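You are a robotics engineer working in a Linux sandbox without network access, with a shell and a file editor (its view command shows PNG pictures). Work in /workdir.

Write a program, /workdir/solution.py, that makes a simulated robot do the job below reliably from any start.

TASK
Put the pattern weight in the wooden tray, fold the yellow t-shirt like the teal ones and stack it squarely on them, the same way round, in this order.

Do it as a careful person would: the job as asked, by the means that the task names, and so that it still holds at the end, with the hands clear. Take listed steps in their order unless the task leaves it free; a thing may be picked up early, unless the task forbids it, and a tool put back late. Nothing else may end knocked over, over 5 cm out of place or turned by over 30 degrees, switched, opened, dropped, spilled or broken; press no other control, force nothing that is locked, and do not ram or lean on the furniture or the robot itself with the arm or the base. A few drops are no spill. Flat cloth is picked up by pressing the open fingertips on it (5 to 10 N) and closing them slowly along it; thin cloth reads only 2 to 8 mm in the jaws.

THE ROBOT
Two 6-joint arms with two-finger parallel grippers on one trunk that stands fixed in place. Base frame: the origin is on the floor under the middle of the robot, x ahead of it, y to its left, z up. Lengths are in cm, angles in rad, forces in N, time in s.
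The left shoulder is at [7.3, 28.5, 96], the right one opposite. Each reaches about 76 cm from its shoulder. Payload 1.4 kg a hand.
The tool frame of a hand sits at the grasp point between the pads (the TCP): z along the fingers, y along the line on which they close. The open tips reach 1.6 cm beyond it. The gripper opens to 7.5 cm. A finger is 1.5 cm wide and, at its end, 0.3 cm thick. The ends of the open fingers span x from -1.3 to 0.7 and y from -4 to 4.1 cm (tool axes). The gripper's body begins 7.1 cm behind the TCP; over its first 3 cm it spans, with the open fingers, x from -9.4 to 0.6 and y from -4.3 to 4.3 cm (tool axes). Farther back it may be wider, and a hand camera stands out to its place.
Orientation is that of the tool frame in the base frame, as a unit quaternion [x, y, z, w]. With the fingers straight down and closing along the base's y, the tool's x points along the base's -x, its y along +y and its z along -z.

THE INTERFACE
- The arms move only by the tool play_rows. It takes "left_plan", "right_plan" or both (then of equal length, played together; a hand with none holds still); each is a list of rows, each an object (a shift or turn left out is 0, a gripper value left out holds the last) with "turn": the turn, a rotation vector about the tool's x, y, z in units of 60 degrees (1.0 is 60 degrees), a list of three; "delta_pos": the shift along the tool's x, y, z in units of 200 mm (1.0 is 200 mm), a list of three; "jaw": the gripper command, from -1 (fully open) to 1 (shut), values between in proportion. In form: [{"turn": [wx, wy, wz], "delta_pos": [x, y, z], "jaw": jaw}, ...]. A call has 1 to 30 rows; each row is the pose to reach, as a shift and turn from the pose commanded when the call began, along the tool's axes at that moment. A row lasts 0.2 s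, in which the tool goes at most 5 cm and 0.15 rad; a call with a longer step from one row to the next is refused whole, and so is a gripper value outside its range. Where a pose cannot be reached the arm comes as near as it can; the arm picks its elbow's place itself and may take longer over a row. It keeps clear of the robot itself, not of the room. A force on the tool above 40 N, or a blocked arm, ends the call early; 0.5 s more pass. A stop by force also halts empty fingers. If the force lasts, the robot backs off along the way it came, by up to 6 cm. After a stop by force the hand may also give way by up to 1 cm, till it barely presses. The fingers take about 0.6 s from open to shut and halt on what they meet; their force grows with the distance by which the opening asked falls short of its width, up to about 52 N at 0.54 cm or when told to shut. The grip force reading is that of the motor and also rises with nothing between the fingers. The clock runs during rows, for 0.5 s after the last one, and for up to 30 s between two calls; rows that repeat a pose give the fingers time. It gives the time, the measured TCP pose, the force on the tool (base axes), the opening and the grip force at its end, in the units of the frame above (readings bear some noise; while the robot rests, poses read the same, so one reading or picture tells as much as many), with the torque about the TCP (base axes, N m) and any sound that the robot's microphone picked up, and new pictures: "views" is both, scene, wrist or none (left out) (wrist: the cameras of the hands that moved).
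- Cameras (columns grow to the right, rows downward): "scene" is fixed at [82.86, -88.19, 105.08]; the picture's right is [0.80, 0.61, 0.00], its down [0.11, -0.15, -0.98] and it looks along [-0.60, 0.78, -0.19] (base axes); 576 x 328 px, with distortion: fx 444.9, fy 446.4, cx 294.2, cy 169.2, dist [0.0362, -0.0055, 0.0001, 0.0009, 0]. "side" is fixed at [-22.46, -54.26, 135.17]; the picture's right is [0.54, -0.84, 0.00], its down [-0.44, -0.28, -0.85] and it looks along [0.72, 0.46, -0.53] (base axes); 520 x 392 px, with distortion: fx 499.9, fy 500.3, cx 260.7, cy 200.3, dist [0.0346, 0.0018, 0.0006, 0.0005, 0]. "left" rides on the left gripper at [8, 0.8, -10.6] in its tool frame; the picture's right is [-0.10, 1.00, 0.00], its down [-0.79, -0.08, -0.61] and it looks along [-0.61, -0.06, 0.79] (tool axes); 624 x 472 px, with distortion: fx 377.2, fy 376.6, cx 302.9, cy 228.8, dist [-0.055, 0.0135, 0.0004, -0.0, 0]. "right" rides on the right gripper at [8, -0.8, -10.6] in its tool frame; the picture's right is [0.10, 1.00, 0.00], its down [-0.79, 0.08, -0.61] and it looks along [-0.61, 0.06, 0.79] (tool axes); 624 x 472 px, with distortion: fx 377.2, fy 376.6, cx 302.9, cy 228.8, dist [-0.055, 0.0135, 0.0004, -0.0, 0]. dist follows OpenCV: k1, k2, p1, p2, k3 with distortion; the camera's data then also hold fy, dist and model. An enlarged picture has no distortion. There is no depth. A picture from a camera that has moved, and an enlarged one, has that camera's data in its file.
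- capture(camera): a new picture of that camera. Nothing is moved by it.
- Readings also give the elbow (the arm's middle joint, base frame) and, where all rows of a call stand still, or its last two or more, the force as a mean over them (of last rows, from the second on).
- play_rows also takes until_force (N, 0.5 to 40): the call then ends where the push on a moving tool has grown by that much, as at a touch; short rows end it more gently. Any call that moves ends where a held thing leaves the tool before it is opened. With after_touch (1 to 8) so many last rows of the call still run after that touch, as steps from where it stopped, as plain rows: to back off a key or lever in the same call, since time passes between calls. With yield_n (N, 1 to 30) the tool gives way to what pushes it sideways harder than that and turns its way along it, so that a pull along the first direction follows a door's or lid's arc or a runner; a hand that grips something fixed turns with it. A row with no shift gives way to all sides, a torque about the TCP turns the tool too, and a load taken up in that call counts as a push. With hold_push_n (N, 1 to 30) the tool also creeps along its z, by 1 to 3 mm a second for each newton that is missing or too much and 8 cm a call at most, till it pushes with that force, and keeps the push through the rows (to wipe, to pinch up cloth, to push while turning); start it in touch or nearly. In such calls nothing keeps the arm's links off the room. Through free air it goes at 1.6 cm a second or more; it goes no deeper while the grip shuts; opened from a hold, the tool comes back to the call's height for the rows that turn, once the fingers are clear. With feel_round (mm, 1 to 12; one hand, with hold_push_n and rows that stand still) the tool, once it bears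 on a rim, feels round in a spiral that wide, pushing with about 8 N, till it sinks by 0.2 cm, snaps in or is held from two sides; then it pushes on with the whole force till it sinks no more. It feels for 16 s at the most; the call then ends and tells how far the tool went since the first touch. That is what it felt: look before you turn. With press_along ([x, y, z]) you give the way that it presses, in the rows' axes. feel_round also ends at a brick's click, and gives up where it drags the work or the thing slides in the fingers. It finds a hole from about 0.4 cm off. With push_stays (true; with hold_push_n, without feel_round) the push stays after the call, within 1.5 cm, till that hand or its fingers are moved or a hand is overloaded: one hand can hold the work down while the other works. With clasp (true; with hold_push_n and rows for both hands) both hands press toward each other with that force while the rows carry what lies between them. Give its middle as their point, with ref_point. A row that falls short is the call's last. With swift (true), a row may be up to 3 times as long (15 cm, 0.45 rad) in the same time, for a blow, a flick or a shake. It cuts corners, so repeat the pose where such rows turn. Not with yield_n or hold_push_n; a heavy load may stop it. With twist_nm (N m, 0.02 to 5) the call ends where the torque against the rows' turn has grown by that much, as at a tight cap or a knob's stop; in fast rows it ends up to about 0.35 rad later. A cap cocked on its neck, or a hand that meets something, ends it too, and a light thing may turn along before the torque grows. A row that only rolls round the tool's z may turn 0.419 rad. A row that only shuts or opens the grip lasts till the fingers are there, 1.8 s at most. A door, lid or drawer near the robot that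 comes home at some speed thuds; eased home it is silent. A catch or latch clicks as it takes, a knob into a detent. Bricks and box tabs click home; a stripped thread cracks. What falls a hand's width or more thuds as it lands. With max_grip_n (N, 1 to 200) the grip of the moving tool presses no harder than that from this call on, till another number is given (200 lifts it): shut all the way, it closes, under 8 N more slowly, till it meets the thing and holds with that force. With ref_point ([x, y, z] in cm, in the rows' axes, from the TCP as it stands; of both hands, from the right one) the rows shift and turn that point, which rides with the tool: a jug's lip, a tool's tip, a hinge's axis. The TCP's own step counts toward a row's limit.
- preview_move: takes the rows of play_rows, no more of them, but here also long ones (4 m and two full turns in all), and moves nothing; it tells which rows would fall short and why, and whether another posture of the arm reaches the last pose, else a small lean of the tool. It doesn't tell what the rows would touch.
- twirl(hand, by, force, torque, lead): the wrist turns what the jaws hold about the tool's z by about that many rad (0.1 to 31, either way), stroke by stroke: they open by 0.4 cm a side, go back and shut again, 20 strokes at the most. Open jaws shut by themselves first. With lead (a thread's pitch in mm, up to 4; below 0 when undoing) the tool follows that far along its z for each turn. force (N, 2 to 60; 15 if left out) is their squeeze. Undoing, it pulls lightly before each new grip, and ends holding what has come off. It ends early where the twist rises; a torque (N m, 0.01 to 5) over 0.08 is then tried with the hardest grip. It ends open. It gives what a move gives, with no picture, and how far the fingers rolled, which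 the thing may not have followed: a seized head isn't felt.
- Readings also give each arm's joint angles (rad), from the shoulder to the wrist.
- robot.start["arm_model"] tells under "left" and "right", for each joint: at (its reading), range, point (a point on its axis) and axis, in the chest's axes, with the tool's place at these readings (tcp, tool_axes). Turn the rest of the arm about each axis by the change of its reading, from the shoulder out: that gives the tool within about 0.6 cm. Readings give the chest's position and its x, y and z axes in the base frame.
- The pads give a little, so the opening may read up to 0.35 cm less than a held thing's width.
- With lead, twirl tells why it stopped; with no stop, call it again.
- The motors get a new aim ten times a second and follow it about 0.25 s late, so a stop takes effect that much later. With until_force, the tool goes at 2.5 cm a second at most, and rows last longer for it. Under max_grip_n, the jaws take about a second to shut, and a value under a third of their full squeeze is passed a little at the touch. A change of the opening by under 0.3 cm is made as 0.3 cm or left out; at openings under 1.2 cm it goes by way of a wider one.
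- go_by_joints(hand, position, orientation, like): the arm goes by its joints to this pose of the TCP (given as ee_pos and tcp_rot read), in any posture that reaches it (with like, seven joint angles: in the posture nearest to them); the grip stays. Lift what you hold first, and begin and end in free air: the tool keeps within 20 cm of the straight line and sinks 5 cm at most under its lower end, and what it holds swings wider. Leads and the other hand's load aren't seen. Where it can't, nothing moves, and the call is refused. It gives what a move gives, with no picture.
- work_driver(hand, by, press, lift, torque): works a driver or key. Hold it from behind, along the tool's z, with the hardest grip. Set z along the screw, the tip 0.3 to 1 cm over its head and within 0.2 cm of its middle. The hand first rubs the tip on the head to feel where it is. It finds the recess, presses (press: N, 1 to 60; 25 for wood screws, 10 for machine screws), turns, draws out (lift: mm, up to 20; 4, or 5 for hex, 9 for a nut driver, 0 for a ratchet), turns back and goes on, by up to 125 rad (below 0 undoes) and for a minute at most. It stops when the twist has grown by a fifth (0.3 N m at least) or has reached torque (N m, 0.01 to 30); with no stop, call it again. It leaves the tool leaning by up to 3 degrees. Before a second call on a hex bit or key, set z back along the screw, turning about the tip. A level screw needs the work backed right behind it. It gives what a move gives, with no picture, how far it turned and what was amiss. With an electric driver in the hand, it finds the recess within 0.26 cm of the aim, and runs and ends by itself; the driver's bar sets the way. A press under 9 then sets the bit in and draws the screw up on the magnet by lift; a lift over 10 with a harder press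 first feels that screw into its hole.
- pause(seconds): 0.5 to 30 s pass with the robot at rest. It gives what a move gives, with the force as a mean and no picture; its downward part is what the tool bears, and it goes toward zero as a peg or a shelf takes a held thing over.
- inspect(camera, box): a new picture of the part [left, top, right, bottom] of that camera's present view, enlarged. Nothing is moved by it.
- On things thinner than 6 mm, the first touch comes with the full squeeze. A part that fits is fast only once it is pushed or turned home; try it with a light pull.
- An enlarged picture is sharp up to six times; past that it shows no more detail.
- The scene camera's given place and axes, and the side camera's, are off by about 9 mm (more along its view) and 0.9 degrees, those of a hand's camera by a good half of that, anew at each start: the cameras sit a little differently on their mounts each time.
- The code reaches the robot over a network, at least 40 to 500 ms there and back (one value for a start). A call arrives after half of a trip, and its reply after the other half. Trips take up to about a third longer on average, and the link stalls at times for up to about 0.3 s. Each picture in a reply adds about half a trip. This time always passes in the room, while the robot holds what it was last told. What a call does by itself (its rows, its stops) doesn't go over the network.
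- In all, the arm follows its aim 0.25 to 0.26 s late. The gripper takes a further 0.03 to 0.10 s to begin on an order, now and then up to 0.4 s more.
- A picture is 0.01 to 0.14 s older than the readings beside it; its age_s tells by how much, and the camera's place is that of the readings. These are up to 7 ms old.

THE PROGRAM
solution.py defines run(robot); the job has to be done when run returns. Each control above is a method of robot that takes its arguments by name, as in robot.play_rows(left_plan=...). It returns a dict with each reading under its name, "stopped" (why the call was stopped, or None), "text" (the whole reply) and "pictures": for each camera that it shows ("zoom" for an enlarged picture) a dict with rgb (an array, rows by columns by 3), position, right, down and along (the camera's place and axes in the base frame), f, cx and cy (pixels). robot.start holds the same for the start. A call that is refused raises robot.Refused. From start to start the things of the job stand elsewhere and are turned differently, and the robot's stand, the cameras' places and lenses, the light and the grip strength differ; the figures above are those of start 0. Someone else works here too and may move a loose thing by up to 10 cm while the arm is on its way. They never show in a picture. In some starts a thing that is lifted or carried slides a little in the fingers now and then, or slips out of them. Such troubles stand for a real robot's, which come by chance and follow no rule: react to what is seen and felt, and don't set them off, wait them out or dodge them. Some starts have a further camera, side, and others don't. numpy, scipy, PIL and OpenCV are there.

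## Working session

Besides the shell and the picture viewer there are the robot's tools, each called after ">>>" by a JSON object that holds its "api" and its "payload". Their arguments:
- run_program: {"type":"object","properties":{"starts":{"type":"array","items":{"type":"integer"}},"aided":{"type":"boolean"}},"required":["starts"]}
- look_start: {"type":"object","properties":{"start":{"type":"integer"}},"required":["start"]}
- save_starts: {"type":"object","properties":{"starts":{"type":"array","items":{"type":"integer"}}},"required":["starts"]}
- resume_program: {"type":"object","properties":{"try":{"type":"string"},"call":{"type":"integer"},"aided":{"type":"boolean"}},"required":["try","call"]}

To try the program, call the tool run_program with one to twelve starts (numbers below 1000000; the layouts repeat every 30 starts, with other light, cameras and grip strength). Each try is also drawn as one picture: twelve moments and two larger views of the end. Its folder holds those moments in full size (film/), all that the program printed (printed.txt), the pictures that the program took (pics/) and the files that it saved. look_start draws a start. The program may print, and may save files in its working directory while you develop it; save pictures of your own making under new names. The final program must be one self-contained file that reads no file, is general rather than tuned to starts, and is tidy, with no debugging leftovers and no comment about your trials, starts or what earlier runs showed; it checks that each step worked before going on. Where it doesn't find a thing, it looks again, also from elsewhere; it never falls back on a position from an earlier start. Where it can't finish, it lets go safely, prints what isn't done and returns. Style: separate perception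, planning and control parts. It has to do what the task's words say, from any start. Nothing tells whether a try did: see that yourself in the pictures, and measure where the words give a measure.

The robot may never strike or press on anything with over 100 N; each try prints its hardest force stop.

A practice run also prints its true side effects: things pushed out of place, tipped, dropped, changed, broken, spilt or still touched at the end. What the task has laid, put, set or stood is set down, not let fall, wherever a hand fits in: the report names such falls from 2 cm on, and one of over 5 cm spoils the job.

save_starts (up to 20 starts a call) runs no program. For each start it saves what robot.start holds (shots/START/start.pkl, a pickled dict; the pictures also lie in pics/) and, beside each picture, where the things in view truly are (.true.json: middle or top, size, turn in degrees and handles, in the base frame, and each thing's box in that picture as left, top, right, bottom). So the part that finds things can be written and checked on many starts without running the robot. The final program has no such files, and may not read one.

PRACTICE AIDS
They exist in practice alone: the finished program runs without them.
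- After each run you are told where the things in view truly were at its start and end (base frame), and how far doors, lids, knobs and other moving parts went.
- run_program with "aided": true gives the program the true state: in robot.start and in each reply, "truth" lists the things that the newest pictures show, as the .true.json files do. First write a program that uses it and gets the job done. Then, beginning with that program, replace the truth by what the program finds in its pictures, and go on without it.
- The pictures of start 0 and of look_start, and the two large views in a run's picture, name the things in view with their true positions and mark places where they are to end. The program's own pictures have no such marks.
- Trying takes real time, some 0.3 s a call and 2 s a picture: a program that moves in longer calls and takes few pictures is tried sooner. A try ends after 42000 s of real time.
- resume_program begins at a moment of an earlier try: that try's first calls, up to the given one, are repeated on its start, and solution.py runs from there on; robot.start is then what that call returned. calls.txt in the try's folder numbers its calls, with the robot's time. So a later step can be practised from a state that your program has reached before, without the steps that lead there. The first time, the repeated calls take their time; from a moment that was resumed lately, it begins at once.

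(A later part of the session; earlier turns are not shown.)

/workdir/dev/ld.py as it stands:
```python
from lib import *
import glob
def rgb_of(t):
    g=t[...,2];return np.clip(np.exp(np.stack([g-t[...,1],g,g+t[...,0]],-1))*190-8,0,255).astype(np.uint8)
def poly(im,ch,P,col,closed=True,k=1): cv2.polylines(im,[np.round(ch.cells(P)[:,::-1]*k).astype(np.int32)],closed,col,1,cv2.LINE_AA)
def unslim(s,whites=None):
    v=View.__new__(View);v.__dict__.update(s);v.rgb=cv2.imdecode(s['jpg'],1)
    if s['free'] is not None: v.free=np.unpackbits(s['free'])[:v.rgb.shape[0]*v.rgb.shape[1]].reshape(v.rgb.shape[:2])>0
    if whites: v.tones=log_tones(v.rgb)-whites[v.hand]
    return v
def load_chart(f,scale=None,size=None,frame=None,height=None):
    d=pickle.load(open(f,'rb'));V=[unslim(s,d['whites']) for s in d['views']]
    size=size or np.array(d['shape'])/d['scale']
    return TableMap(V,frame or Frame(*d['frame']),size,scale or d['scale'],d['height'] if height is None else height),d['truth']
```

>>> {"api": "run_program", "payload": {"starts": [34,53,64,83,36,48,50,54,57,61,62,63], "aided": true}}

```text
start 34: the program ran to its end; ended at 1101 s after 442 calls; force stops 1, the hardest at 42 N; side effects: none; picture: runs/039_start34/film.png
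truly, at the start (base frame, cm): pattern weight middle [56.9, 30.9, 75.8], turned -5.0 degrees; wooden tray top [15.9, 47.7, 74.5], turned 135.0 degrees; yellow t-shirt middle [35.7, 31.7, 76.4], its own corners (two of the hem, then the upper outer ends) [[33.0, 31.0, 74.2], [27.2, 29.0, 74.3], [27.2, 31.2, 74.4], [42.1, 34.9, 74.1]], the middle of its top edge [25.0, 37.2, 74.2], 26% lying open; wooden tray middle [15.9, 47.7, 75.1], turned -45.0 degrees
truly, at the end (base frame, cm): pattern weight middle [16.0, 47.4, 76.3], turned 68.0 degrees; wooden tray top [15.8, 47.7, 74.5], turned 135.0 degrees; yellow t-shirt middle [43.0, 31.7, 76.6], its own corners (two of the hem, then the upper outer ends) [[51.1, 25.7, 74.2], [40.2, 30.6, 74.3], [36.2, 39.6, 74.4], [49.1, 29.5, 77.7]], the middle of its top edge [46.2, 26.8, 76.9], 23% lying open; wooden tray middle [15.8, 47.7, 75.1], turned -45.0 degrees
^^^^^^^^^^^^^^^^^^^^^^^^^^^^
  File "solution.py", line 2349, in take
    if r['time_s'] > DEV.cap: raise TimeoutError('cap')
                              ^^^^^^^^^^^^^^^^^^^^^^^^^
TimeoutError: cap

real 4479

start 53: the program ran to its end; ended at 1103 s after 452 calls; force stops 2, the hardest at 62 N; side effects: none; picture: runs/039_start53/film.png
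truly, at the start (base frame, cm): pattern weight middle [34.7, 9.2, 75.8], turned 147.0 degrees; wooden tray top [15.9, 47.7, 74.5], turned 135.0 degrees; yellow t-shirt middle [35.7, 27.2, 76.4], its own corners (two of the hem, then the upper outer ends) [[32.9, 26.9, 74.2], [26.8, 25.9, 74.3], [27.3, 28.2, 74.4], [42.6, 29.3, 74.1]], the middle of its top edge [26.2, 34.4, 74.2], 26% lying open; wooden tray middle [15.9, 47.7, 75.1], turned -45.0 degrees; beeswax middle [36.8, 75.0, 75.1], turned 135.0 degrees
truly, at the end (base frame, cm): pattern weight middle [17.0, 49.5, 76.3], turned -117.0 degrees; wooden tray top [15.9, 47.7, 74.5], turned 135.0 degrees; yellow t-shirt middle [40.6, 22.0, 74.7], its own corners (two of the hem, then the upper outer ends) [[63.6, 18.0, 76.2], [45.3, 0.8, 74.2], [25.5, 21.0, 75.3], [45.9, 38.2, 74.1]], the middle of its top edge [30.6, 31.0, 74.2], 78% lying open; wooden tray middle [15.9, 47.7, 75.1], turned -45.0 degrees; folded teal t-shirt middle [71.7, -0.7, 77.0], turned -39.0 degrees; folded teal t-shirt middle [71.1, 1.0, 75.0], turned -41.0 degrees
^^^^^^^^^^^^^^^^^^^^^^^^^^^^
  File "solution.py", line 2349, in take
    if r['time_s'] > DEV.cap: raise TimeoutError('cap')
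                              ^^^^^^^^^^^^^^^^^^^^^^^^^
TimeoutError: cap

real 4342

start 64: the program ran to its end; ended at 1101 s after 412 calls; force stops 0; side effects: none; picture: runs/039_start64/film.png
truly, at the start (base frame, cm): pattern weight middle [56.9, 30.9, 75.8], turned -5.0 degrees; wooden tray top [15.9, 47.7, 74.5], turned 135.0 degrees; yellow t-shirt middle [35.7, 31.7, 76.4], its own corners (two of the hem, then the upper outer ends) [[33.0, 31.0, 74.2], [27.2, 29.0, 74.3], [27.2, 31.2, 74.4], [42.1, 34.9, 74.1]], the middle of its top edge [25.0, 37.2, 74.2], 26% lying open; wooden tray middle [15.9, 47.7, 75.1], turned -45.0 degrees; beeswax middle [36.8, 75.0, 75.1], turned 135.0 degrees
truly, at the end (base frame, cm): pattern weight middle [15.9, 47.6, 76.3], turned 62.0 degrees; wooden tray top [15.9, 47.7, 74.5], turned 135.0 degrees; yellow t-shirt middle [36.2, 36.8, 74.7], its own corners (two of the hem, then the upper outer ends) [[46.7, 29.9, 75.0], [22.1, 20.7, 74.9], [45.1, 19.7, 74.6], [38.1, 58.9, 75.3]], the middle of its top edge [47.2, 43.9, 74.2], 54% lying open
^^^^^^^^^^^^^^^^^^^^^^^^^^^^
  File "solution.py", line 2349, in take
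    if r['time_s'] > DEV.cap: raise TimeoutError('cap')
                              ^^^^^^^^^^^^^^^^^^^^^^^^^
TimeoutError: cap

real 4059

start 83: the program ran to its end; ended at 45 s after 16 calls; force stops 0; side effects: none; picture: runs/039_start83/film.png
truly, at the start (base frame, cm): pattern weight middle [34.7, 9.2, 75.8], turned 147.0 degrees; wooden tray top [15.9, 47.7, 74.5], turned 135.0 degrees; yellow t-shirt middle [35.7, 27.2, 76.4], its own corners (two of the hem, then the upper outer ends) [[32.9, 26.9, 74.2], [26.8, 25.9, 74.3], [27.3, 28.2, 74.4], [42.6, 29.2, 74.1]], the middle of its top edge [26.2, 34.4, 74.2], 26% lying open; wooden tray middle [15.9, 47.7, 75.1], turned -45.0 degrees; beeswax middle [36.8, 75.0, 75.1], turned 135.0 degrees
truly, at the end (base frame, cm): pattern weight middle [34.7, 9.2, 75.8], turned 147.0 degrees; wooden tray top [15.9, 47.7, 74.5], turned 135.0 degrees; yellow t-shirt middle [35.7, 27.2, 76.4], its own corners (two of the hem, then the upper outer ends) [[32.9, 26.9, 74.2], [26.8, 25.9, 74.3], [27.3, 28.2, 74.4], [42.6, 29.2, 74.1]], the middle of its top edge [26.2, 34.4, 74.2], 26% lying open; wooden tray middle [15.9, 47.7, 75.1], turned -45.0 degrees
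Stopped: the pattern weight or its tray is out of reach.
Not done: putting the pattern weight in the tray; folding the yellow t-shirt neatly and stacking it.
real 60

start 36: the program ran to its end; ended at 660 s after 258 calls; force stops 0; side effects: none; picture: runs/039_start36/film.png
truly, at the start (base frame, cm): pattern weight middle [48.9, -9.1, 75.8], turned -154.0 degrees; wooden tray top [50.0, 32.5, 74.5], turned 90.0 degrees; yellow t-shirt middle [55.1, 7.0, 76.4], its own corners (two of the hem, then the upper outer ends) [[53.2, 9.0, 74.2], [48.6, 13.2, 74.3], [50.7, 14.2, 74.4], [61.0, 2.8, 74.1]], the middle of its top edge [54.9, 18.9, 74.2], 26% lying open; folded teal t-shirt middle [51.3, -36.9, 77.0], turned -126.0 degrees; folded teal t-shirt middle [51.4, -36.5, 75.0], turned -129.0 degrees; wooden tray middle [50.0, 32.5, 75.1], turned -90.0 degrees
truly, at the end (base frame, cm): pattern weight middle [49.2, 32.3, 76.3], turned -107.0 degrees; wooden tray top [50.0, 32.5, 74.5], turned 90.0 degrees; yellow t-shirt middle [50.4, -35.8, 79.3], its own corners (two of the hem, then the upper outer ends) [[61.9, -39.2, 78.1], [53.7, -48.5, 78.8], [43.9, -37.4, 79.0], [49.8, -33.7, 79.0]], the middle of its top edge [56.8, -41.1, 78.7], 31% lying open; folded teal t-shirt middle [50.3, -37.1, 77.0], turned -128.0 degrees; wooden tray middle [50.0, 32.5, 75.1], turned -90.0 degrees; folded teal t-shirt middle [50.0, -36.6, 75.0], turned -132.0 degrees
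Done.
real 1903

start 48: the program ran to its end; ended at 1026 s after 424 calls; force stops 0; side effects: none; picture: runs/039_start48/film.png
truly, at the start (base frame, cm): pattern weight middle [49.3, -38.7, 75.8], turned -99.0 degrees; wooden tray top [50.0, 12.5, 74.5], turned 90.0 degrees; yellow t-shirt middle [53.0, -20.6, 76.4], its own corners (two of the hem, then the upper outer ends) [[52.1, -18.0, 74.2], [49.6, -12.3, 74.3], [51.8, -12.2, 74.4], [56.7, -26.7, 74.1]], the middle of its top edge [57.6, -9.5, 74.2], 26% lying open; wooden tray middle [50.0, 12.5, 75.1], turned -90.0 degrees; folded teal t-shirt middle [59.0, -63.8, 77.0], turned -111.0 degrees
truly, at the end (base frame, cm): pattern weight middle [45.3, 11.2, 76.3], turned -41.0 degrees; wooden tray top [50.0, 12.5, 74.5], turned 90.0 degrees; yellow t-shirt middle [58.3, -62.5, 79.5], its own corners (two of the hem, then the upper outer ends) [[66.5, -64.7, 79.0], [61.8, -73.5, 79.7], [59.8, -67.1, 78.6], [59.9, -59.7, 80.7]], the middle of its top edge [66.5, -66.1, 79.0], 27% lying open; wooden tray middle [50.0, 12.5, 75.1], turned -90.0 degrees
Done.
real 3497

start 50: the program ran to its end; ended at 1102 s after 421 calls; force stops 0; side effects: ct tee is still touched; picture: runs/039_start50/film.png
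truly, at the start (base frame, cm): pattern weight middle [38.7, -33.4, 75.8], turned -123.0 degrees; wooden tray top [35.0, 17.5, 74.5], turned 90.0 degrees; yellow t-shirt middle [39.4, -9.4, 76.4], its own corners (two of the hem, then the upper outer ends) [[38.2, -6.9, 74.2], [35.0, -1.5, 74.3], [37.3, -1.1, 74.4], [43.8, -15.0, 74.1]], the middle of its top edge [42.7, 2.2, 74.2], 26% lying open; wooden tray middle [35.0, 17.5, 75.1], turned -90.0 degrees; folded teal t-shirt middle [42.0, -55.5, 77.0], turned -101.0 degrees; folded teal t-shirt middle [42.5, -55.1, 75.0], turned -103.0 degrees
truly, at the end (base frame, cm): pattern weight middle [34.1, 16.5, 76.3], turned -59.0 degrees; wooden tray top [34.7, 18.3, 74.5], turned 90.0 degrees; yellow t-shirt middle [54.9, -7.5, 74.5], its own corners (two of the hem, then the upper outer ends) [[41.1, -24.9, 75.1], [34.3, 3.0, 75.0], [61.5, 15.2, 74.7], [67.9, -25.8, 74.3]], the middle of its top edge [56.5, -6.9, 74.2], 73% lying open; beeswax middle [69.0, 22.0, 75.1], turned 90.0 degrees; wooden tray middle [34.7, 18.3, 75.1], turned -90.0 degrees; folded teal t-shirt middle [42.5, -55.1, 75.0], turned -103.0 degrees; folded teal t-shirt middle [42.0, -55.5, 77.0], turned -101.0 degrees
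^^^^^^^^^^^^^^^^^^^^^^^^^^^^
  File "solution.py", line 2349, in take
    if r['time_s'] > DEV.cap: raise TimeoutError('cap')
                              ^^^^^^^^^^^^^^^^^^^^^^^^^
TimeoutError: cap

real 3829

start 54: the program ran to its end; ended at 497 s after 196 calls; force stops 0; side effects: none; picture: runs/039_start54/film.png
truly, at the start (base frame, cm): pattern weight middle [42.3, -24.1, 75.8], turned -41.0 degrees; wooden tray top [40.0, 22.5, 74.5], turned 90.0 degrees; yellow t-shirt middle [43.2, -4.5, 76.4], its own corners (two of the hem, then the upper outer ends) [[40.9, -2.8, 74.2], [35.6, 0.3, 74.3], [37.4, 1.8, 74.4], [49.8, -7.4, 74.1]], the middle of its top edge [40.6, 7.2, 74.2], 26% lying open; wooden tray middle [40.0, 22.5, 75.1], turned -90.0 degrees
truly, at the end (base frame, cm): pattern weight middle [44.4, -23.8, 75.8], turned -54.0 degrees; wooden tray top [40.0, 22.5, 74.5], turned 90.0 degrees; yellow t-shirt middle [43.2, -4.5, 76.4], its own corners (two of the hem, then the upper outer ends) [[40.9, -2.8, 74.2], [35.6, 0.3, 74.3], [37.4, 1.8, 74.4], [49.8, -7.4, 74.1]], the middle of its top edge [40.6, 7.2, 74.2], 26% lying open; wooden tray middle [40.0, 22.5, 75.1], turned -90.0 degrees; folded teal t-shirt middle [45.9, -51.3, 77.0], turned -67.0 degrees; folded teal t-shirt middle [46.2, -50.2, 75.0], turned -70.0 degrees
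Stopped: the pattern weight would not go into the tray.
Not done: putting the pattern weight in the tray; folding the yellow t-shirt neatly and stacking it.
real 353

start 57: the program ran to its end; ended at 1104 s after 402 calls; force stops 0; side effects: ct pile was pushed out of place; picture: runs/039_start57/film.png
truly, at the start (base frame, cm): pattern weight middle [41.7, -13.5, 75.8], turned -58.0 degrees; wooden tray top [55.0, 37.5, 74.5], turned 90.0 degrees; yellow t-shirt middle [59.3, 6.5, 76.4], its own corners (two of the hem, then the upper outer ends) [[57.7, 8.8, 74.2], [53.8, 13.6, 74.3], [56.0, 14.3, 74.4], [64.5, 1.5, 74.1]], the middle of its top edge [60.9, 18.4, 74.2], 26% lying open; wooden tray middle [55.0, 37.5, 75.1], turned -90.0 degrees; folded teal t-shirt middle [57.0, -31.7, 77.0], turned -115.0 degrees; folded teal t-shirt middle [57.2, -31.6, 75.0], turned -118.0 degrees
truly, at the end (base frame, cm): pattern weight middle [53.9, 37.5, 76.3], turned 2.0 degrees; wooden tray top [55.0, 37.5, 74.5], turned 90.0 degrees; yellow t-shirt middle [63.8, 0.1, 75.8], its own corners (two of the hem, then the upper outer ends) [[70.7, 2.9, 75.7], [71.3, -3.2, 75.6], [66.8, -0.7, 76.1], [60.5, -0.9, 74.8]], the middle of its top edge [69.7, -0.8, 78.8], 24% lying open; folded teal t-shirt middle [40.3, -15.2, 77.0], turned -107.0 degrees; folded teal t-shirt middle [40.6, -14.9, 75.0], turned -110.0 degrees; wooden tray middle [55.0, 37.5, 75.1], turned -90.0 degrees
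^^^^^^^^^^^^^^^^^^^^^^^^^^^^
  File "solution.py", line 2349, in take
    if r['time_s'] > DEV.cap: raise TimeoutError('cap')
                              ^^^^^^^^^^^^^^^^^^^^^^^^^
TimeoutError: cap

real 3851

start 61: the program ran to its end; ended at 1100 s after 434 calls; force stops 1, the hardest at 40 N; side effects: none; picture: runs/039_start61/film.png
truly, at the start (base frame, cm): pattern weight middle [47.6, -24.8, 75.8], turned -86.0 degrees; wooden tray top [45.0, 17.5, 74.5], turned 90.0 degrees; yellow t-shirt middle [48.0, -8.1, 76.4], its own corners (two of the hem, then the upper outer ends) [[45.7, -6.5, 74.2], [40.4, -3.3, 74.3], [42.2, -1.9, 74.4], [54.6, -10.9, 74.1]], the middle of its top edge [45.3, 3.6, 74.2], 27% lying open; wooden tray middle [45.0, 17.5, 75.1], turned -90.0 degrees; folded teal t-shirt middle [58.0, -58.0, 77.0], turned -104.0 degrees; folded teal t-shirt middle [58.4, -57.7, 75.0], turned -107.0 degrees
truly, at the end (base frame, cm): pattern weight middle [44.7, 18.0, 76.3], turned -18.0 degrees; wooden tray top [45.0, 17.5, 74.5], turned 90.0 degrees; yellow t-shirt middle [47.8, -11.3, 75.1], its own corners (two of the hem, then the upper outer ends) [[48.6, -23.6, 74.2], [65.4, -18.6, 75.1], [56.1, -3.6, 74.6], [28.9, -11.3, 74.1]], the middle of its top edge [44.7, -0.8, 74.2], 58% lying open; wooden tray middle [45.0, 17.5, 75.1], turned -90.0 degrees
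^^^^^^^^^^^^^^^^^^^^^^^^^^^^
  File "solution.py", line 2349, in take
    if r['time_s'] > DEV.cap: raise TimeoutError('cap')
                              ^^^^^^^^^^^^^^^^^^^^^^^^^
TimeoutError: cap

real 3258

start 62: the program ran to its end; ended at 979 s after 376 calls; force stops 0; side effects: none; picture: runs/039_start62/film.png
truly, at the start (base frame, cm): pattern weight middle [36.9, -20.4, 75.8], turned 16.0 degrees; wooden tray top [45.0, 17.5, 74.5], turned 90.0 degrees; yellow t-shirt middle [53.7, -11.4, 76.4], its own corners (two of the hem, then the upper outer ends) [[51.8, -9.3, 74.2], [47.2, -5.2, 74.3], [49.3, -4.1, 74.4], [59.6, -15.5, 74.1]], the middle of its top edge [53.4, 0.6, 74.2], 26% lying open; wooden tray middle [45.0, 17.5, 75.1], turned -90.0 degrees; folded teal t-shirt middle [41.6, -48.9, 77.0], turned -71.0 degrees; folded teal t-shirt middle [41.9, -47.9, 75.0], turned -73.0 degrees
truly, at the end (base frame, cm): pattern weight middle [43.6, 18.0, 76.3], turned 57.0 degrees; wooden tray top [45.0, 17.5, 74.5], turned 90.0 degrees; yellow t-shirt middle [39.5, -49.1, 79.5], its own corners (two of the hem, then the upper outer ends) [[48.2, -43.9, 80.3], [51.6, -55.5, 79.5], [40.3, -54.5, 79.7], [40.5, -46.6, 79.9]], the middle of its top edge [47.8, -46.1, 80.1], 30% lying open; folded teal t-shirt middle [40.5, -49.4, 77.0], turned -70.0 degrees; folded teal t-shirt middle [40.7, -48.5, 75.0], turned -73.0 degrees; wooden tray middle [45.0, 17.5, 75.1], turned -90.0 degrees
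Done.
real 3371

start 63: the program ran to its end; ended at 821 s after 318 calls; force stops 0; side effects: none; picture: runs/039_start63/film.png
truly, at the start (base frame, cm): pattern weight middle [44.4, -28.2, 75.8], turned 163.0 degrees; wooden tray top [45.0, 17.5, 74.5], turned 90.0 degrees; yellow t-shirt middle [51.2, -7.0, 76.4], its own corners (two of the hem, then the upper outer ends) [[49.8, -4.6, 74.2], [46.1, 0.4, 74.3], [48.3, 1.0, 74.4], [56.2, -12.2, 74.1]], the middle of its top edge [53.4, 4.8, 74.2], 26% lying open; wooden tray middle [45.0, 17.5, 75.1], turned -90.0 degrees; folded teal t-shirt middle [42.9, -51.4, 77.0], turned -56.0 degrees; folded teal t-shirt middle [42.9, -50.9, 75.0], turned -59.0 degrees
truly, at the end (base frame, cm): pattern weight middle [44.5, 18.1, 76.3], turned -137.0 degrees; wooden tray top [45.0, 17.5, 74.5], turned 90.0 degrees; yellow t-shirt middle [41.2, -51.7, 79.5], its own corners (two of the hem, then the upper outer ends) [[48.4, -43.4, 79.1], [53.3, -53.1, 79.4], [39.1, -59.4, 80.4], [38.7, -51.3, 78.6]], the middle of its top edge [49.0, -46.6, 78.7], 27% lying open; folded teal t-shirt middle [41.8, -51.9, 77.0], turned -61.0 degrees; folded teal t-shirt middle [42.1, -51.6, 75.0], turned -64.0 degrees; wooden tray middle [45.0, 17.5, 75.1], turned -90.0 degrees
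Done.
real 2409
```

```bash
cd /workdir/dev; python3 dg.py 039; grep -v "photograph" ../runs/039_start54/log.txt | sed -n 14,60p | cut -c1-170; tail -4 ../runs/039_start83/log.txt | cut -c1-400
```

```text
34:  !room/spr@3 !force/spr@5 !room/spr@14 !room/spr@16 !left_a_hand/spr@18 !room/spr@20 !room/spr@23 EXC
36:  L2 F@6 T1(2,13.6) s4 s4 <11: 18.5x18.1 q0.43 j0.68 n44 y-0.7> P4 <13: 18.6x19.3 q0.50 j0.37 n44 y0.8> S0.65 P3 <14: 18.6x19.6 q0.49 j0.41 n56 y1.> S0.52
48:  L3 F@8 s4 !not_caught/roll@10 L2 F@15 T-1(2,12.8) s4 <19: 18.6x17.1 q0.61 j0.78 n42 y-0.3> P4 <21: 17.8x17.5 q0.29 j0.31 n46 y2.5> S0.38 P6 <22: 17.8x17.6 q0.33 j0.38 n46 y2.3> S0.37
50:  L3 !not_caught/spr@8 L6 EXC
53:  !/spr@1 L2 F@5 T-1(4,14.4) !left_a_hand/turn@6 !/spr@11 L1 !force/spr@14 !/spr@15 L1 !/spr@17 L1 !/spr@19 !out_of_reach/spr@20 !/spr@22 !force/spr@23 !/spr@25 L1 !/spr@28 L1 EXC
54: 
57:  L3 F@9 s4 !left_a_hand/roll@11 L3 F@22 s4 <25: 18.2x17.5 q0.49 j0.36 n22 y-2.5> P2 EXC
61:  L4 F@10 T-1(30,11.5) s4 s4 s11 <16: 19.x19.7 q0.72 j0.67 n37 y-1.> P5 !force/push@16 P1 <18: 18.x20.9 q0.44 j0.56 n61 y-0.3> S0.95 L1 P6 EXC
62:  L3 F@8 s4 !left_a_hand/roll@10 L2 F@15 s4 <18: 17.6x17.5 q0.24 j0.25 n37 y-0.7> P5 <20: 18.3x19.5 q0.50 j0.59 n47 y0.5> S0.46 P3 <21: 18.2x19.4 q0.46 j0.50 n42 y0.3> S0.40
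63:  !left_the_tool/spr@0 L3 F@8 s4 <11: 17.7x18.3 q0.53 j0.35 n35 y0.3> P5 <13: 17.8x17.1 q0.31 j0.25 n60 y1.5> S0.73 P3 <14: 17.9x17.1 q0.32 j0.31 n62 y1.5> S0.38
64:  !room/spr@5 !room/spr@7 L1 !room/spr@16 !out_of_reach/spr@18 !not_caught/spr@19 !out_of_reach/spr@20 !out_of_reach/spr@21 !room/spr@23 EXC
83: 
14 t36 +3.3 R25 body/survey/travel |l [35.4 31.2 31.3] e[-0.2  0.1 -0. ] F[ 3 -1  1] w7.50 |r [ 58.1 -22.5  18.5] e[-0.2 -0.1  0.2] F[-6 -2 -2] w7.50 g25 
15 t38 +2.3 R26 survey/rest/travel |l [24.5 30.2 24.9] e[-0.4  0.2  0.1] F[2 0 3] w7.50 |r [ 22.7 -39.   25. ] e[-0.  -0.1  0.2] F[2 1 2] w7.50 g42 
misfit 0.6582602226985517 friction [[0.35, 1.06, 0.93, 0.36, 0.93, 0.44], [0.27, 0.9, 0.81, 0.47, 0.87, 0.7]] options 3687
weight [ 40.7 -23.7] [42.3, -24.1, 75.8] tray Box(frame=Frame(origin=array([38.6, 22.2]), angle=np.float64(3.142214019288084)), size=array([18.6, 11.7])) table Frame(orig
16 t47 +9.1 R56 pick_up/go/travel |r [ 40.6 -23.7  11.8] e[-0.2 -0.  -0.2] F[-4 -1 -1] w7.50 
17 t49 +1.8 R58 pick_up/glide/follow |r [ 40.5 -23.6   7.9] e[-0.3  0.1 -0.1] F[-1  0  1] w7.50 
18 t51 +1.7 R59 pick_up/glide/follow |r [ 40.2 -23.9   4.2] e[-0.4  0.2 -0.3] F[-1  0  1] w7.50 
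19 t53 +2.0 R60 pick_up/glide/follow |r [ 40.4 -24.    0.2] e[-0.2  0.3 -0. ] F[-1  1  2] w7.50 
20 t54 +1.5 R61 move_on/pick_up/jaws |r [ 40.5 -24.    0.6] e[-0.1  0.2  0.4] F[2 2 4] w1.94 
21 t56 +2.2 R63 pick_up/let_go/jaws |r [ 40.5 -23.9   0.7] e[-0.1  0.3  0.5] F[0 0 0] w7.49 
22 t58 +1.6 R63 let_go/glide/follow |r [ 40.5 -24.   12. ] e[-0.1  0.2 -0.3] F[-1  1 -2] w7.49 
30 t82 +3.6 R78 pick_up/rest/travel |l [23.6 29.6 24.1] e[-0.4  0.1  0.1] F[ 2 -1  2] w7.50 
31 t84 +1.8 R79 pick_up/go/travel |r [ 41.3 -23.8  11.6] e[-0.2 -0.2 -0.4] F[-4 -1 -1] w7.49 
32 t85 +1.8 R80 pick_up/glide/follow |r [ 41.3 -23.8   7.9] e[-0.1 -0.1 -0.1] F[-1  0  1] w7.49 
33 t87 +1.7 R82 pick_up/glide/follow |r [ 41.3 -23.8   4.5] e[-0.1  0.1 -0. ] F[0 0 2] w7.49 
34 t89 +2.1 R83 pick_up/glide/follow |r [ 41.4 -24.    0.3] e[0.1 0.  0.1] F[0 1 2] w7.49 
35 t91 +1.4 R84 move_on/pick_up/jaws |r [ 41.5 -24.    0.6] e[0.1 0.1 0.4] F[-2  0  5] w1.90 
36 t92 +1.8 R85 pick_up/let_go/jaws |r [ 41.6 -23.9   0.7] e[0.2 0.1 0.5] F[0 1 0] w7.46 
37 t94 +1.6 R86 let_go/glide/follow |r [ 41.3 -24.   11.9] e[ 0.   0.  -0.3] F[ 0  0 -2] w7.46 
45 t118 +3.5 R101 pick_up/rest/travel |l [24.2 29.7 24.2] e[0.2 0.1 0.2] F[2 0 1] w7.50 
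46 t120 +1.8 R102 pick_up/go/travel |r [ 40.  -24.2  11.8] e[-0.2 -0.2 -0.2] F[-5  0 -2] w7.46 
47 t122 +1.8 R104 pick_up/glide/follow |r [ 40.  -24.1   7.9] e[-0.2 -0.1 -0.1] F[-2  0  1] w7.46 
48 t123 +1.7 R105 pick_up/glide/follow |r [ 39.7 -24.2   4.4] e[-0.2 -0.  -0.1] F[ 0 -1  1] w7.46 
49 t125 +2.1 R106 pick_up/glide/follow |r [ 39.7 -24.3   0.3] e[-0.1  0.   0. ] F[0 1 2] w7.46 
50 t127 +1.4 R107 move_on/pick_up/jaws |r [ 39.6 -24.3   0.6] e[-0.1  0.   0.3] F[0 1 5] w1.94 
51 t129 +2.2 R109 pick_up/let_go/jaws |r [ 39.7 -24.3   0.7] e[-0.1  0.   0.5] F[ 1  1 -1] w7.49 
52 t131 +1.6 R109 let_go/glide/follow |r [ 39.8 -24.4  12. ] e[ 0.  -0.  -0.3] F[ 0  0 -1] w7.49 
60 t158 +3.8 R126 pick_up/rest/travel |l [23.6 29.5 24.1] e[-0.4 -0.1  0.1] F[ 2 -1  2] w7.50 
61 t159 +1.8 R127 pick_up/go/travel |r [ 40.9 -24.2  11.8] e[-0.1 -0.2 -0.2] F[-4 -1 -1] w7.49 
62 t161 +1.8 R129 pick_up/glide/follow |r [ 40.9 -24.1   8. ] e[-0.  -0.1 -0. ] F[ 0 -1  2] w7.49 
63 t163 +1.7 R130 pick_up/glide/follow |r [ 40.7 -24.1   4.5] e[-0.1 -0.1 -0. ] F[0 2 2] w7.49 
64 t165 +2.0 R131 pick_up/glide/follow |r [ 40.5 -24.2   0.3] e[-0.2 -0.1  0.1] F[0 0 2] w7.49 
65 t166 +1.4 R132 move_on/pick_up/jaws |r [ 40.6 -24.1   0.7] e[-0.  -0.   0.4] F[-3  0  4] w1.94 
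66 t168 +2.3 R134 pick_up/let_go/jaws |r [ 40.7 -24.1   0.8] e[0.  0.  0.5] F[0 0 0] w7.50 
67 t170 +1.6 R135 let_go/glide/follow |r [ 40.7 -24.2  11.9] e[ 0.  -0.1 -0.3] F[ 0  0 -2] w7.50 
75 t194 +3.7 R152 pick_up/rest/travel |l [23.7 29.6 24.1] e[-0.3  0.   0.1] F[ 1 -1  3] w7.50 
76 t196 +1.9 R153 pick_up/go/travel |r [ 41.9 -23.9  11.7] e[ 0.  -0.1 -0.3] F[-5  0 -1] w7.50 
77 t198 +1.8 R155 pick_up/glide/follow |r [ 41.8 -23.8   7.9] e[-0.  -0.1 -0.1] F[0 0 2] w7.50 
78 t199 +1.7 R156 pick_up/glide/follow |r [ 41.5 -24.    4.4] e[-0.1 -0.  -0.1] F[0 0 1] w7.50 
79 t202 +2.1 R158 pick_up/glide/follow |r [ 41.4 -24.1   0.3] e[-0.  -0.   0.1] F[0 1 2] w7.50 
80 t203 +1.4 R159 move_on/pick_up/jaws |r [ 41.5 -24.1   0.6] e[0.  0.  0.3] F[3 0 7] w1.94 
81 t206 +2.7 R161 pick_up/let_go/jaws |r [ 41.4 -24.    0.7] e[-0.   0.1  0.4] F[0 0 0] w7.45 
82 t207 +1.6 R162 let_go/glide/follow |r [ 41.5 -24.1  12. ] e[ 0.1  0.  -0.3] F[-1  0 -1] w7.45 
90 t231 +3.6 R180 pick_up/rest/travel |l [24.2 29.6 24.2] e[0.2 0.1 0.2] F[ 2 -1  2] w7.50 
91 t233 +1.8 R181 pick_up/go/travel |r [ 40.1 -24.3  11.7] e[-0.4 -0.2 -0.3] F[-4  0 -1] w7.45 
92 t235 +1.8 R183 pick_up/glide/follow |r [ 40.5 -24.2   8. ] e[-0.1 -0.1 -0. ] F[1 0 2] w7.45 
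93 t236 +1.7 R184 pick_up/glide/follow |r [ 40.1 -24.4   4.5] e[-0.1 -0.1 -0. ] F[0 1 2] w7.45 
15 t37 +2.3 R25 survey/rest/travel |l [24.5 30.2 24.8] e[-0.4  0.2 -0. ] F[ 3 -2  2] w7.49 |r [ 22.9 -39.1  24.8] e[ 0.2 -0.2 -0. ] F[2 1 1] w7.49 g42 
misfit 0.442382933681473 friction [[0.27, 0.76, 0.87, 0.46, 0.8, 0.47], [0.28, 0.9, 0.88, 0.52, 0.8, 0.63]] options 2043
weight [34.7  9. ] [34.7, 9.2, 75.8] tray Box(frame=Frame(origin=array([ 88.9, -29.2]), angle=np.float64(0.8032300588721747)), size=array([12.6, 10.1])) table Frame(origin=array([-10.1,   9.4]), angle=np.float64(-0.7504915783575618))
16 t45 +7.7 R60 withdraw/let_go/jaws |l [24.8 29.5 24.3] e[-0.5 -0.  -0.1] F[2 0 2] w7.49 |r [ 23.1 -39.   24.7] e[ 0.2 -0.  -0. ] F[ 2 -1  2] w7.49 g42 
```

```bash
cd /workdir/dev; cat mh.py; for k in 34 64 53; do echo == $k; grep -E "^(BLOCKED|SITE|PINCH|LIE|LOOK)" ../runs/039_start$k/log.txt | sed 's/array//g' | cut -c1-150 | head -36; done
```

```text
# python3 mh.py RUN width cols start:chart,chart ...
from ld import *
run,w,cols=sys.argv[1],int(sys.argv[2]),int(sys.argv[3]);ims=[];lab=[]
for a in sys.argv[4:]:
    k0,cs=a.split(':');d=f'../runs/{run}_start{k0}'
    for c in cs.split(','):
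        f=glob.glob(d+'/ch%02d*.pkl'%int(c))[0];n=os.path.basename(f)[:-4]
        D=pickle.load(open(f,'rb'));im=cv2.imread(f[:-4]+'.png');ch=TableMap.__new__(TableMap);ch.frame,ch.shape,ch.scale=Frame(*D['frame']),D['shape'],D['scale']
        k=w/(im.shape[0]-10*ch.scale);im=cv2.resize(im,None,fx=k,fy=k,interpolation=cv2.INTER_CUBIC if k>1 else cv2.INTER_AREA);t=D['truth'].get('yellow t-shirt',{})
        if 'own_corners' in t:
            for p,c in zip(t['own_corners']+[t['neck']],((0,0,255),(255,0,0),(255,0,255),(255,255,0),(0,200,0))): cv2.circle(im,np.round(ch.cells(p[:2])[::-1]*k).astype(int).tolist(),3,c,1,cv2.LINE_AA)
        for P in sum([json.load(open(g)) for g in glob.glob(d+'/mk'+n[2:4]+'_*')],[]): cv2.drawMarker(im,np.round(ch.cells(P)[::-1]*k).astype(int).tolist(),(0,0,0),cv2.MARKER_TILTED_CROSS,7,1)
        c=(im.shape[0]-w)//2;ims.append(im[c:c+w,c:c+w]);lab.append(k0+' '+n[2:])
cv2.imwrite('/workdir/tmp/m.png',mont(ims,cols,w,w,lab))
== 34
SITE [29. 39.] -30 table [15.9 15.6] 44 [(([15.3, 47.4]), 45, ([19.3, 12. ])), (([67.6,  1.9]), 78, ([18.4, 18.3]))]
LOOK (0.26, 7.0) -19 area 297
PINCH {'l': (([41.8, 30.7]), ([1, 0, 0]))}
LOOK (0.2, 11.5) -55 area 223
PINCH {'l': (([42. , 38.8]), ([12,  0,  0])), 'r': (([45.6, 21.8]), ([25, 41, -1]))}
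LOOK (0.47, 4.3) -194 area 540
PINCH {'l': (([50.3, 31.6]), ([-15,  34,   0])), 'r': (([30.4, 20. ]), ([81, 34,  0]))}
BLOCKED there is no room to lay the cloth push_out/limit/binit
LOOK (0.47, 4.2) -223 area 540
PINCH {'r': (([30.3, 20. ]), ([-10,  10,  -6])), 'l': (([36.5, 49.4]), ([-12,   0,   0]))}
LOOK (0.34, 7.6) -209 area 394
PINCH {'r': (([55.9,  8.9]), ([55, 34,  0])), 'l': (([31.7,  4.5]), ([-62,  34,   0]))}
BLOCKED stopped in row 2 (left hand): the force on the tool passed its limit at 42 N (the readings are from after the stop); the commanded pose is now
LOOK (0.34, 7.0) -215 area 394
PINCH {'l': (([55.5, 14.5]), ([-17,   8,   0]))}
LOOK (0.2, 8.7) 32 area 217
PINCH {'r': (([49.2, 18.8]), ([39, 38,  0])), 'l': (([39.2, 32.8]), ([36,  0,  0]))}
LOOK (0.2, 9.4) 67 area 217
PINCH {'r': (([53.7,  6.4]), ([57, 26,  0])), 'l': (([37.2,  5.4]), ([-54,  32,   0]))}
LOOK (0.39, 5.0) -249 area 449
PINCH {'r': (([27.5, 19. ]), ([-19,  -2,  -3])), 'l': (([34.6, 45.1]), ([-15,  17,   0]))}
LOOK (0.27, 6.1) 137 area 295
PINCH {'r': (([55.8,  8.3]), ([55, 34,  0])), 'l': (([33. ,  4.3]), ([-61,  34,   0]))}
LOOK (0.32, 6.3) 9 area 359
PINCH {'l': (([41. , 47.9]), ([-26,  17,   0])), 'r': (([26.8, 19.3]), ([136,  17,   0]))}
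LOOK (0.58, 3.6) 288 area 661
PINCH {'l': (([45.7, 29.4]), ([-1,  0,  0]))}
LOOK (0.22, 8.7) 38 area 249
PINCH {'l': (([47. , 37.3]), ([-7, 17,  0])), 'r': (([45. , 21.6]), ([13, 44, -2]))}
LOOK (0.47, 3.3) -78 area 548
PINCH {'l': (([46.8, 40.3]), ([-27,  17,   0])), 'r': (([35.9, 19.1]), ([-1, 30, -1]))}
BLOCKED there is no room to lay the cloth push_out/limit/binit
LOOK (0.48, 3.2) -126 area 560
PINCH {'l': (([41.5, 53.6]), ([-7,  0,  0])), 'r': (([37.2, 18.3]), ([ 3, 25, -2]))}
LOOK (0.67, 3.5) -743 area 771
PINCH {'l': (([54.5, 41.3]), ([-22,  17,   0])), 'r': (([45.2, 18.4]), ([ 0, 43, -2]))}
== 64
SITE [29. 39.] -30 table [15.9 15.6] 44 [(([15.3, 47.1]), 44, ([19.2, 11.9])), (([67.4,  2. ]), 168, ([18.3, 18.2]))]
LOOK (0.26, 7.0) -19 area 294
PINCH {'l': (([41.6, 30.6]), ([1, 0, 0]))}
LOOK (0.22, 9.9) -3 area 241
PINCH {'r': (([42.8, 20. ]), ([29, 32,  0])), 'l': (([34.9, 36.6]), ([25,  0,  0]))}
LOOK (0.29, 6.0) -44 area 327
PINCH {'r': (([55. ,  7.5]), ([48, 29, -1])), 'l': (([38.5,  4.5]), ([-55,  37,   0]))}
LOOK (0.23, 6.6) 23 area 257
PINCH {'l': (([35.6, 45.4]), ([-17,   0,   0])), 'r': (([29.4, 25. ]), ([-31,   0, -14]))}
LOOK (0.63, 3.7) -194 area 716
PINCH {'l': (([56.6, 40.6]), ([-34,  17,   0])), 'r': (([41.8, 18.6]), ([-6, 43, -2]))}
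BLOCKED there is no room to lay the cloth push_out/limit/binit
LOOK (0.61, 3.6) -207 area 704
PINCH {'r': (([36. , 16.7]), ([126,  34,   0])), 'l': (([52.1, 30. ]), ([-51,  34,   0]))}
LOOK (0.26, 5.9) 78 area 298
PINCH {'r': (([37.7,  7. ]), ([32, 21, -3])), 'l': (([53.4,  5.7]), ([-84,  45,   1]))}
BLOCKED there is no room to lay the cloth drag_in/limit/binit
LOOK (0.27, 6.3) 56 area 304
PINCH {'l': (([39.5, 15.9]), ([-23,   0,   0]))}
LOOK (0.14, 10.0) 10 area 161
PINCH {'r': (([41.8, 24.3]), ([71, 38,  0])), 'l': (([52.8, 31.1]), ([-16,  17,   0]))}
LOOK (0.22, 7.3) 6 area 248
PINCH {'r': (([54.4,  7.3]), ([60, 30, -1])), 'l': (([39.2,  4.3]), ([-52,  37,  -1]))}
LOOK (0.51, 3.6) -221 area 590
PINCH {'l': (([43.4, 40. ]), ([23,  0,  0])), 'r': (([52.9, 17.3]), ([30, 42, -1]))}
LOOK (0.63, 3.7) -365 area 737
LIE False [73.3 33.8] 200 34 0.73 cr 0.267 nk 0.009 [([28.6, 20.8]), ([28.2, 15.3])]
PINCH {'r': (([38.3, 18.8]), ([89, 26,  0])), 'l': (([70. , 31.8]), ([-30,  39,  -3]))}
LOOK (0.36, 6.5) -77 area 449
PINCH {'r': (([29.5,  8.4]), ([76, 34,  0])), 'l': (([54.7,  4.4]), ([-45,  34,   0]))}
LOOK (0.4, 4.4) 55 area 456
PINCH {'r': (([25.5, 26.4]), ([130,  39,   2])), 'l': (([48.2, 50.3]), ([-43,  17,   0]))}
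LOOK (0.3, 7.4) -140 area 350
PINCH {'r': (([55.1,  6.2]), ([54, 34,  0])), 'l': (([31.6,  1.5]), ([-65,  34,   0]))}
LOOK (0.52, 4.6) -276 area 602
PINCH {'l': (([52.1, 21.4]), ([35, 22, -2])), 'r': (([32.5, 19.5]), ([87, 35,  2]))}
== 53
SITE [31. 33.] -40 table [16.6 16.3] 44 [(([16.4, 47.5]), 45, ([19.3, 12.2])), (([71.4,  1.2]), 48, ([18.8, 17.8]))]
LOOK (0.26, 7.0) -20 area 304
PINCH {'l': (([47.2, 31.1]), ([31, 15,  1])), 'r': (([26.6, 31.6]), ([88, 43,  0]))}
BLOCKED stopped in row 4 (left hand): the arm was blocked (arm near the other arm); the commanded pose is now the measured one rest/travel/binit
LOOK (0.66, 4.0) -495 area 794
PINCH {'l': (([54.5, 27.4]), ([-17,   0,   0])), 'r': (([47.9,  6.1]), ([-14,  17,  -1]))}
LOOK (0.9, 2.8) -840 area 1064
LIE False [60.4  8.1] 140 92 1.0 cr 0.042 nk 0.010 [([28.9, 20.8]), ([26.3, 18.1])]
PINCH {'l': (([41.6, 37.4]), ([-40,  17,   0])), 'r': (([27.8, 20.8]), ([134,  22,   1]))}
LOOK (0.83, 3.4) -680 area 1005
PINCH {'l': (([63.9, 16.5]), ([-43,  26,  -1])), 'r': (([46.5,  1.1]), ([-31,   0,   0]))}
LOOK (0.92, 2.2) -813 area 1097
LIE True [59.6  7.8] 138 94 1.0 cr 0.013 nk 0.012 [([28.5, 21.9]), ([23. , 17.2])]
PINCH {'l': (([24.3, 11.3]), ([-42,  -5,   0]))}
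PINCH {'l': (([53.4, 35.4]), ([-42,   0,   0]))}
LOOK (0.55, 5.1) -319 area 638
PINCH {'l': (([64.5, 21.3]), ([-37,  25,  -1]))}
BLOCKED the cloth has left a hand turn_in/carry/binit
SITE [31. 33.] -40 table [16.6 16.3] 44 [(([16.4, 47.5]), 45, ([19.3, 12.2])), (([71.4,  1.2]), 48, ([18.8, 17.8]))]
LOOK (0.57, 5.1) -329 area 660
PINCH {'r': (([53. ,  2.2]), ([28, 19,  0])), 'l': (([35.6, 35.6]), ([28,  0,  0]))}
LOOK (0.54, 7.0) -470 area 676
LOOK (0.54, 7.0) -470 area 675
PINCH {'l': (([52. , 11.3]), ([-22,   3,   0]))}
LOOK (0.16, 10.3) -78 area 183
PINCH {'r': (([52.2, 13.7]), ([25, 35, -1])), 'l': (([47.5, 26.6]), ([20,  0,  0]))}
LOOK (0.33, 6.0) -145 area 392
PINCH {'r': (([37.9,  7. ]), ([63, 35,  0])), 'l': (([56.2,  4.4]), ([-31,  23,   1]))}
BLOCKED stopped in row 4 (left hand): the arm was blocked (arm near the other arm); the commanded pose is now the measured one rest/travel/binit
LOOK (0.62, 4.7) -396 area 743
PINCH {'l': (([55.7, 21.5]), ([-43,  17,   0])), 'r': (([40.1,  5. ]), ([-23,  17,   0]))}
LOOK (0.81, 2.6) -531 area 963
LIE False [65.5 32.3] 210 63 0.81 cr 0.072 nk 0.007 [([26.6, 22.1]), ([28.8, 21.8])]
PINCH {'l': (([30.8, 24.2]), ([30,  0,  0])), 'r': (([41.5,  5.9]), ([30,  4,  0]))}
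LOOK (0.88, 2.7) -660 area 1056
PINCH {'l': (([66.7, 18.8]), ([-45,  35,  -1])), 'r': (([50.5, -0.2]), ([-35,  11,  -1]))}
```

```bash
cd /workdir/dev; for k in 48 57 62; do echo == $k; grep -B9 -m1 -E "^BLOCKED" ../runs/039_start$k/log.txt | sed 's/array//g' | cut -c1-210; done; python3 mh.py 039 220 6 50:3,4,5,6,7,8,9,10,11,12,13,14,15,16,17,18,19,20,21 48:10 57:11 62:10; grep -E "^(LIE|SITE)" ../runs/039_start50/log.txt | sed 's/array//g'
```

```text
== 48
184 t445 +1.3 R1598 shift/glide/follow |l [ 33.  -12.1   6.4] e[ 0.6 -0.7  0.4] F[ 0  0 -2] w3.02 |r [ 34.4 -19.5   6.4] e[0.9 0.5 0.4] F[ 0  0 -2] w3.02 g3 
185 t447 +2.3 R1608 pinch/pinch/follow |l [ 33.1 -12.    0.1] e[ 0.1 -0.4  1.1] F[-1  2  6] w2.99 |r [ 33.2 -19.6   0.1] e[-0.2  0.5  1.1] F[-2 -2 14] w2.99 g3 
186 t449 +1.5 R1619 pinch/pinch/follow |l [ 33.3 -12.2   0.2] e[ 0.3 -0.6  1.2] F[0 0 2] w0.00 |r [ 34.4 -19.3   0.1] e[0.9 0.8 1.1] F[ 0 -1  9] w0.22 g3 
187 t450 +1.1 R1628 pinch/release/jaws |l [ 33.3 -12.2   0.2] e[ 0.3 -0.6  1.2] F[ 0 -1  2] w3.02 |r [ 34.  -19.3   0.1] e[0.5 0.7 1.1] F[ 0 -1  6] w2.99 g3 
188 t451 +1.3 R1639 shift/glide/follow |l [ 33.5 -12.3   6.3] e[ 0.5 -0.7  0.3] F[ 0  1 -1] w3.02 |r [ 34.3 -19.6   6.3] e[0.9 0.5 0.3] F[-1  0 -1] w2.99 g3 
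189 t453 +2.3 R1651 pinch/pinch/follow |l [ 33.8 -12.2   0.2] e[ 0.2 -0.4  1.2] F[-2  1  5] w3.02 |r [ 33.2 -19.6   0.1] e[-0.2  0.4  1.1] F[-2 -1 14] w2.99 g3 
190 t455 +1.5 R1665 pinch/pinch/follow |l [ 34.  -12.4   0.3] e[ 0.4 -0.6  1.3] F[0 0 3] w0.00 |r [ 34.2 -19.3   0.2] e[0.8 0.8 1.2] F[ 0 -2  9] w0.18 g3 
191 t456 +1.1 R1676 pinch/release/jaws |l [ 33.9 -12.4   0.3] e[ 0.4 -0.6  1.3] F[0 0 2] w2.99 |r [ 34.7 -19.2   0.3] e[1.3 0.8 1.3] F[1 0 8] w2.95 g3 
192 t457 +1.3 R1688 shift/glide/follow |l [ 34.  -12.5   6.4] e[ 0.4 -0.7  0.4] F[ 0  0 -1] w2.99 |r [ 34.5 -19.6   6.4] e[1.  0.5 0.4] F[ 0 -1 -1] w2.95 g3 
BLOCKED a hand has not caught the cloth pinch/pinch/binit
== 57
184 t504 +2.6 R1607 chart/photograph/travel |l [52.5  7.1 34.8] e[-0.   0.1  0.2] F[-7  1 -4] w7.49 
CHART ch11_tuck_ call 184
LOOK (0.48, 3.3) 4 area 548
PROFILE -1.5 37.0 2:6.4/6.6 6:7.4/6.8 12:8.0/7.7 18:7.8/7.8 22:7.5/7.8 26:7.7/7.6 30:7.8/7.4 33:8.1/7.0 35:8.0/6.7
PINCH {'l': (([34.5,  5.4]), ([-89,  28,   0])), 'r': (([35. , -5.3]), ([91, 28,  0]))}
185 t508 +4.0 R1610 pinch/go/travel |l [34.3  5.6  6.7] e[-0.2  0.2 -0.3] F[ 4 -1 -1] w3.00 |r [34.9 -5.7  6.9] e[-0.1 -0.4 -0.1] F[-3 -2  1] w3.02 g3 
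186 t510 +2.4 R1622 pinch/pinch/follow |l [35.2  4.9  0.1] e[ 0.6 -0.4  1.1] F[-2  2  8] w2.98 |r [35.6 -4.8  0.4] e[0.6 0.5 1.4] F[-2 -2 10] w3.00 g3 
187 t512 +1.6 R1637 pinch/pinch/follow |l [35.9  4.6  0.2] e[ 1.4 -0.8  1.2] F[-2  0  5] w0.10 |r [36.3 -4.4  0.4] e[1.3 0.9 1.4] F[-1  0  6] w0.34 g2 
188 t516 +4.2 R1680 carry/glide/follow |l [68.2  5.7  4.4] e[ 0.4 -0.2  1.4] F[1 0 2] w0.06 |r [67.6 -4.1  3.4] e[-0.2  0.6  0.4] F[-4 -1  2] w0.32 g9 
BLOCKED the cloth has left a hand roll_collar/carry/binit
== 62
160 t430 +2.4 R1402 chart/photograph/travel |r [ 43.4 -13.3  37.5] e[ 0.  -0.3  0.1] F[2 1 2] w7.45 
CHART ch10_tuck_ call 160
LOOK (0.51, 4.7) -220 area 559
PROFILE -2.2 35.6 2:8.1/6.3 6:8.2/6.3 12:8.5/7.0 18:8.4/6.8 22:8.3/8.4 26:8.4/9.4 30:8.6/8.9 33:8.8/7.1 35:6.8/4.7
PINCH {'l': (([ 28.2, -11.4]), ([-72,  29,   0])), 'r': (([ 31.7, -20.3]), ([108,  29,   0]))}
161 t433 +2.9 R1404 pinch/go/travel |l [ 27.7 -11.    6.9] e[-0.6  0.4 -0.1] F[-2  4  0] w3.04 |r [ 31.6 -20.2   6.7] e[-0.2  0.1 -0.3] F[0 0 3] w3.00 g3 
162 t435 +2.5 R1415 pinch/pinch/follow |l [ 28.2 -12.   -0. ] e[-0.1 -0.6  1. ] F[-1  0  4] w3.04 |r [ 31.5 -20.1  -0.3] e[-0.2  0.2  0.7] F[-2 -1 12] w3.00 g2 
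163 t437 +1.7 R1432 pinch/pinch/follow |l [ 28.3 -12.1   0. ] e[ 0.1 -0.7  1. ] F[-1  2  4] w0.11 |r [ 32.1 -19.9  -0.3] e[0.4 0.4 0.7] F[1 0 6] w0.34 g2 
164 t441 +4.0 R1473 carry/glide/follow |l [58.8 -1.5  3.4] e[ 0.2 -0.   0.4] F[-1  1  0] w0.00 |r [ 60.6 -11.1   2.6] e[-0.6 -0.4 -0.4] F[-5 -1  1] w0.34 g5 
BLOCKED the cloth has left a hand roll_collar/carry/binit
SITE [ 27. -12.] 10 table [13.7 -0.6] -2 [(([33.6, 16.9]), 1, ([18.9, 12. ])), (([ 40. , -55.8]), 167, ([18.5, 17. ]))]
LIE False [66.4 -8.5] 156 37 0.78 cr 0.164 nk 0.019 [([28.9, 21.3]), ([21.2,  7.4])]
LIE False [66.9 -7.7] 170 39 0.8 cr 0.327 nk 0.014 [([25.2, 19.3]), ([21. ,  6.3])]
LIE False [67.1 -4.8] 184 36 0.9 cr 0.208 nk 0.021 [([24.8, 16.6]), ([26. , 14.6])]
LIE False [50.9  9.3] 271 34 0.63 cr 0.146 nk 0.000 [([27. , 15.4]), ([21.1, -0.4])]
LIE False [51.9  8.9] 267 33 0.62 cr 0.130 nk 0.000 [([27.4, 16.1]), ([21. , -0.4])]
LIE False [48.4  8.9] 269 39 0.55 cr 0.101 nk 0.000 [([27.1, 18.1]), ([21. , -2.8])]
LIE False [48.8  8.6] 267 47 0.52 cr 0.131 nk 0.000 [([28.9, 20. ]), ([22.8, -3.3])]
LIE False [47.3  6.9] 270 42 0.48 cr 0.087 nk 0.000 [([27.5, 19.8]), ([21.1, -5.3])]
LIE False [ 36.1 -11.2] 370 69 0.84 cr 0.050 nk 0.000 [([27.3, 20.4]), ([27.5, 20.3])]
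```

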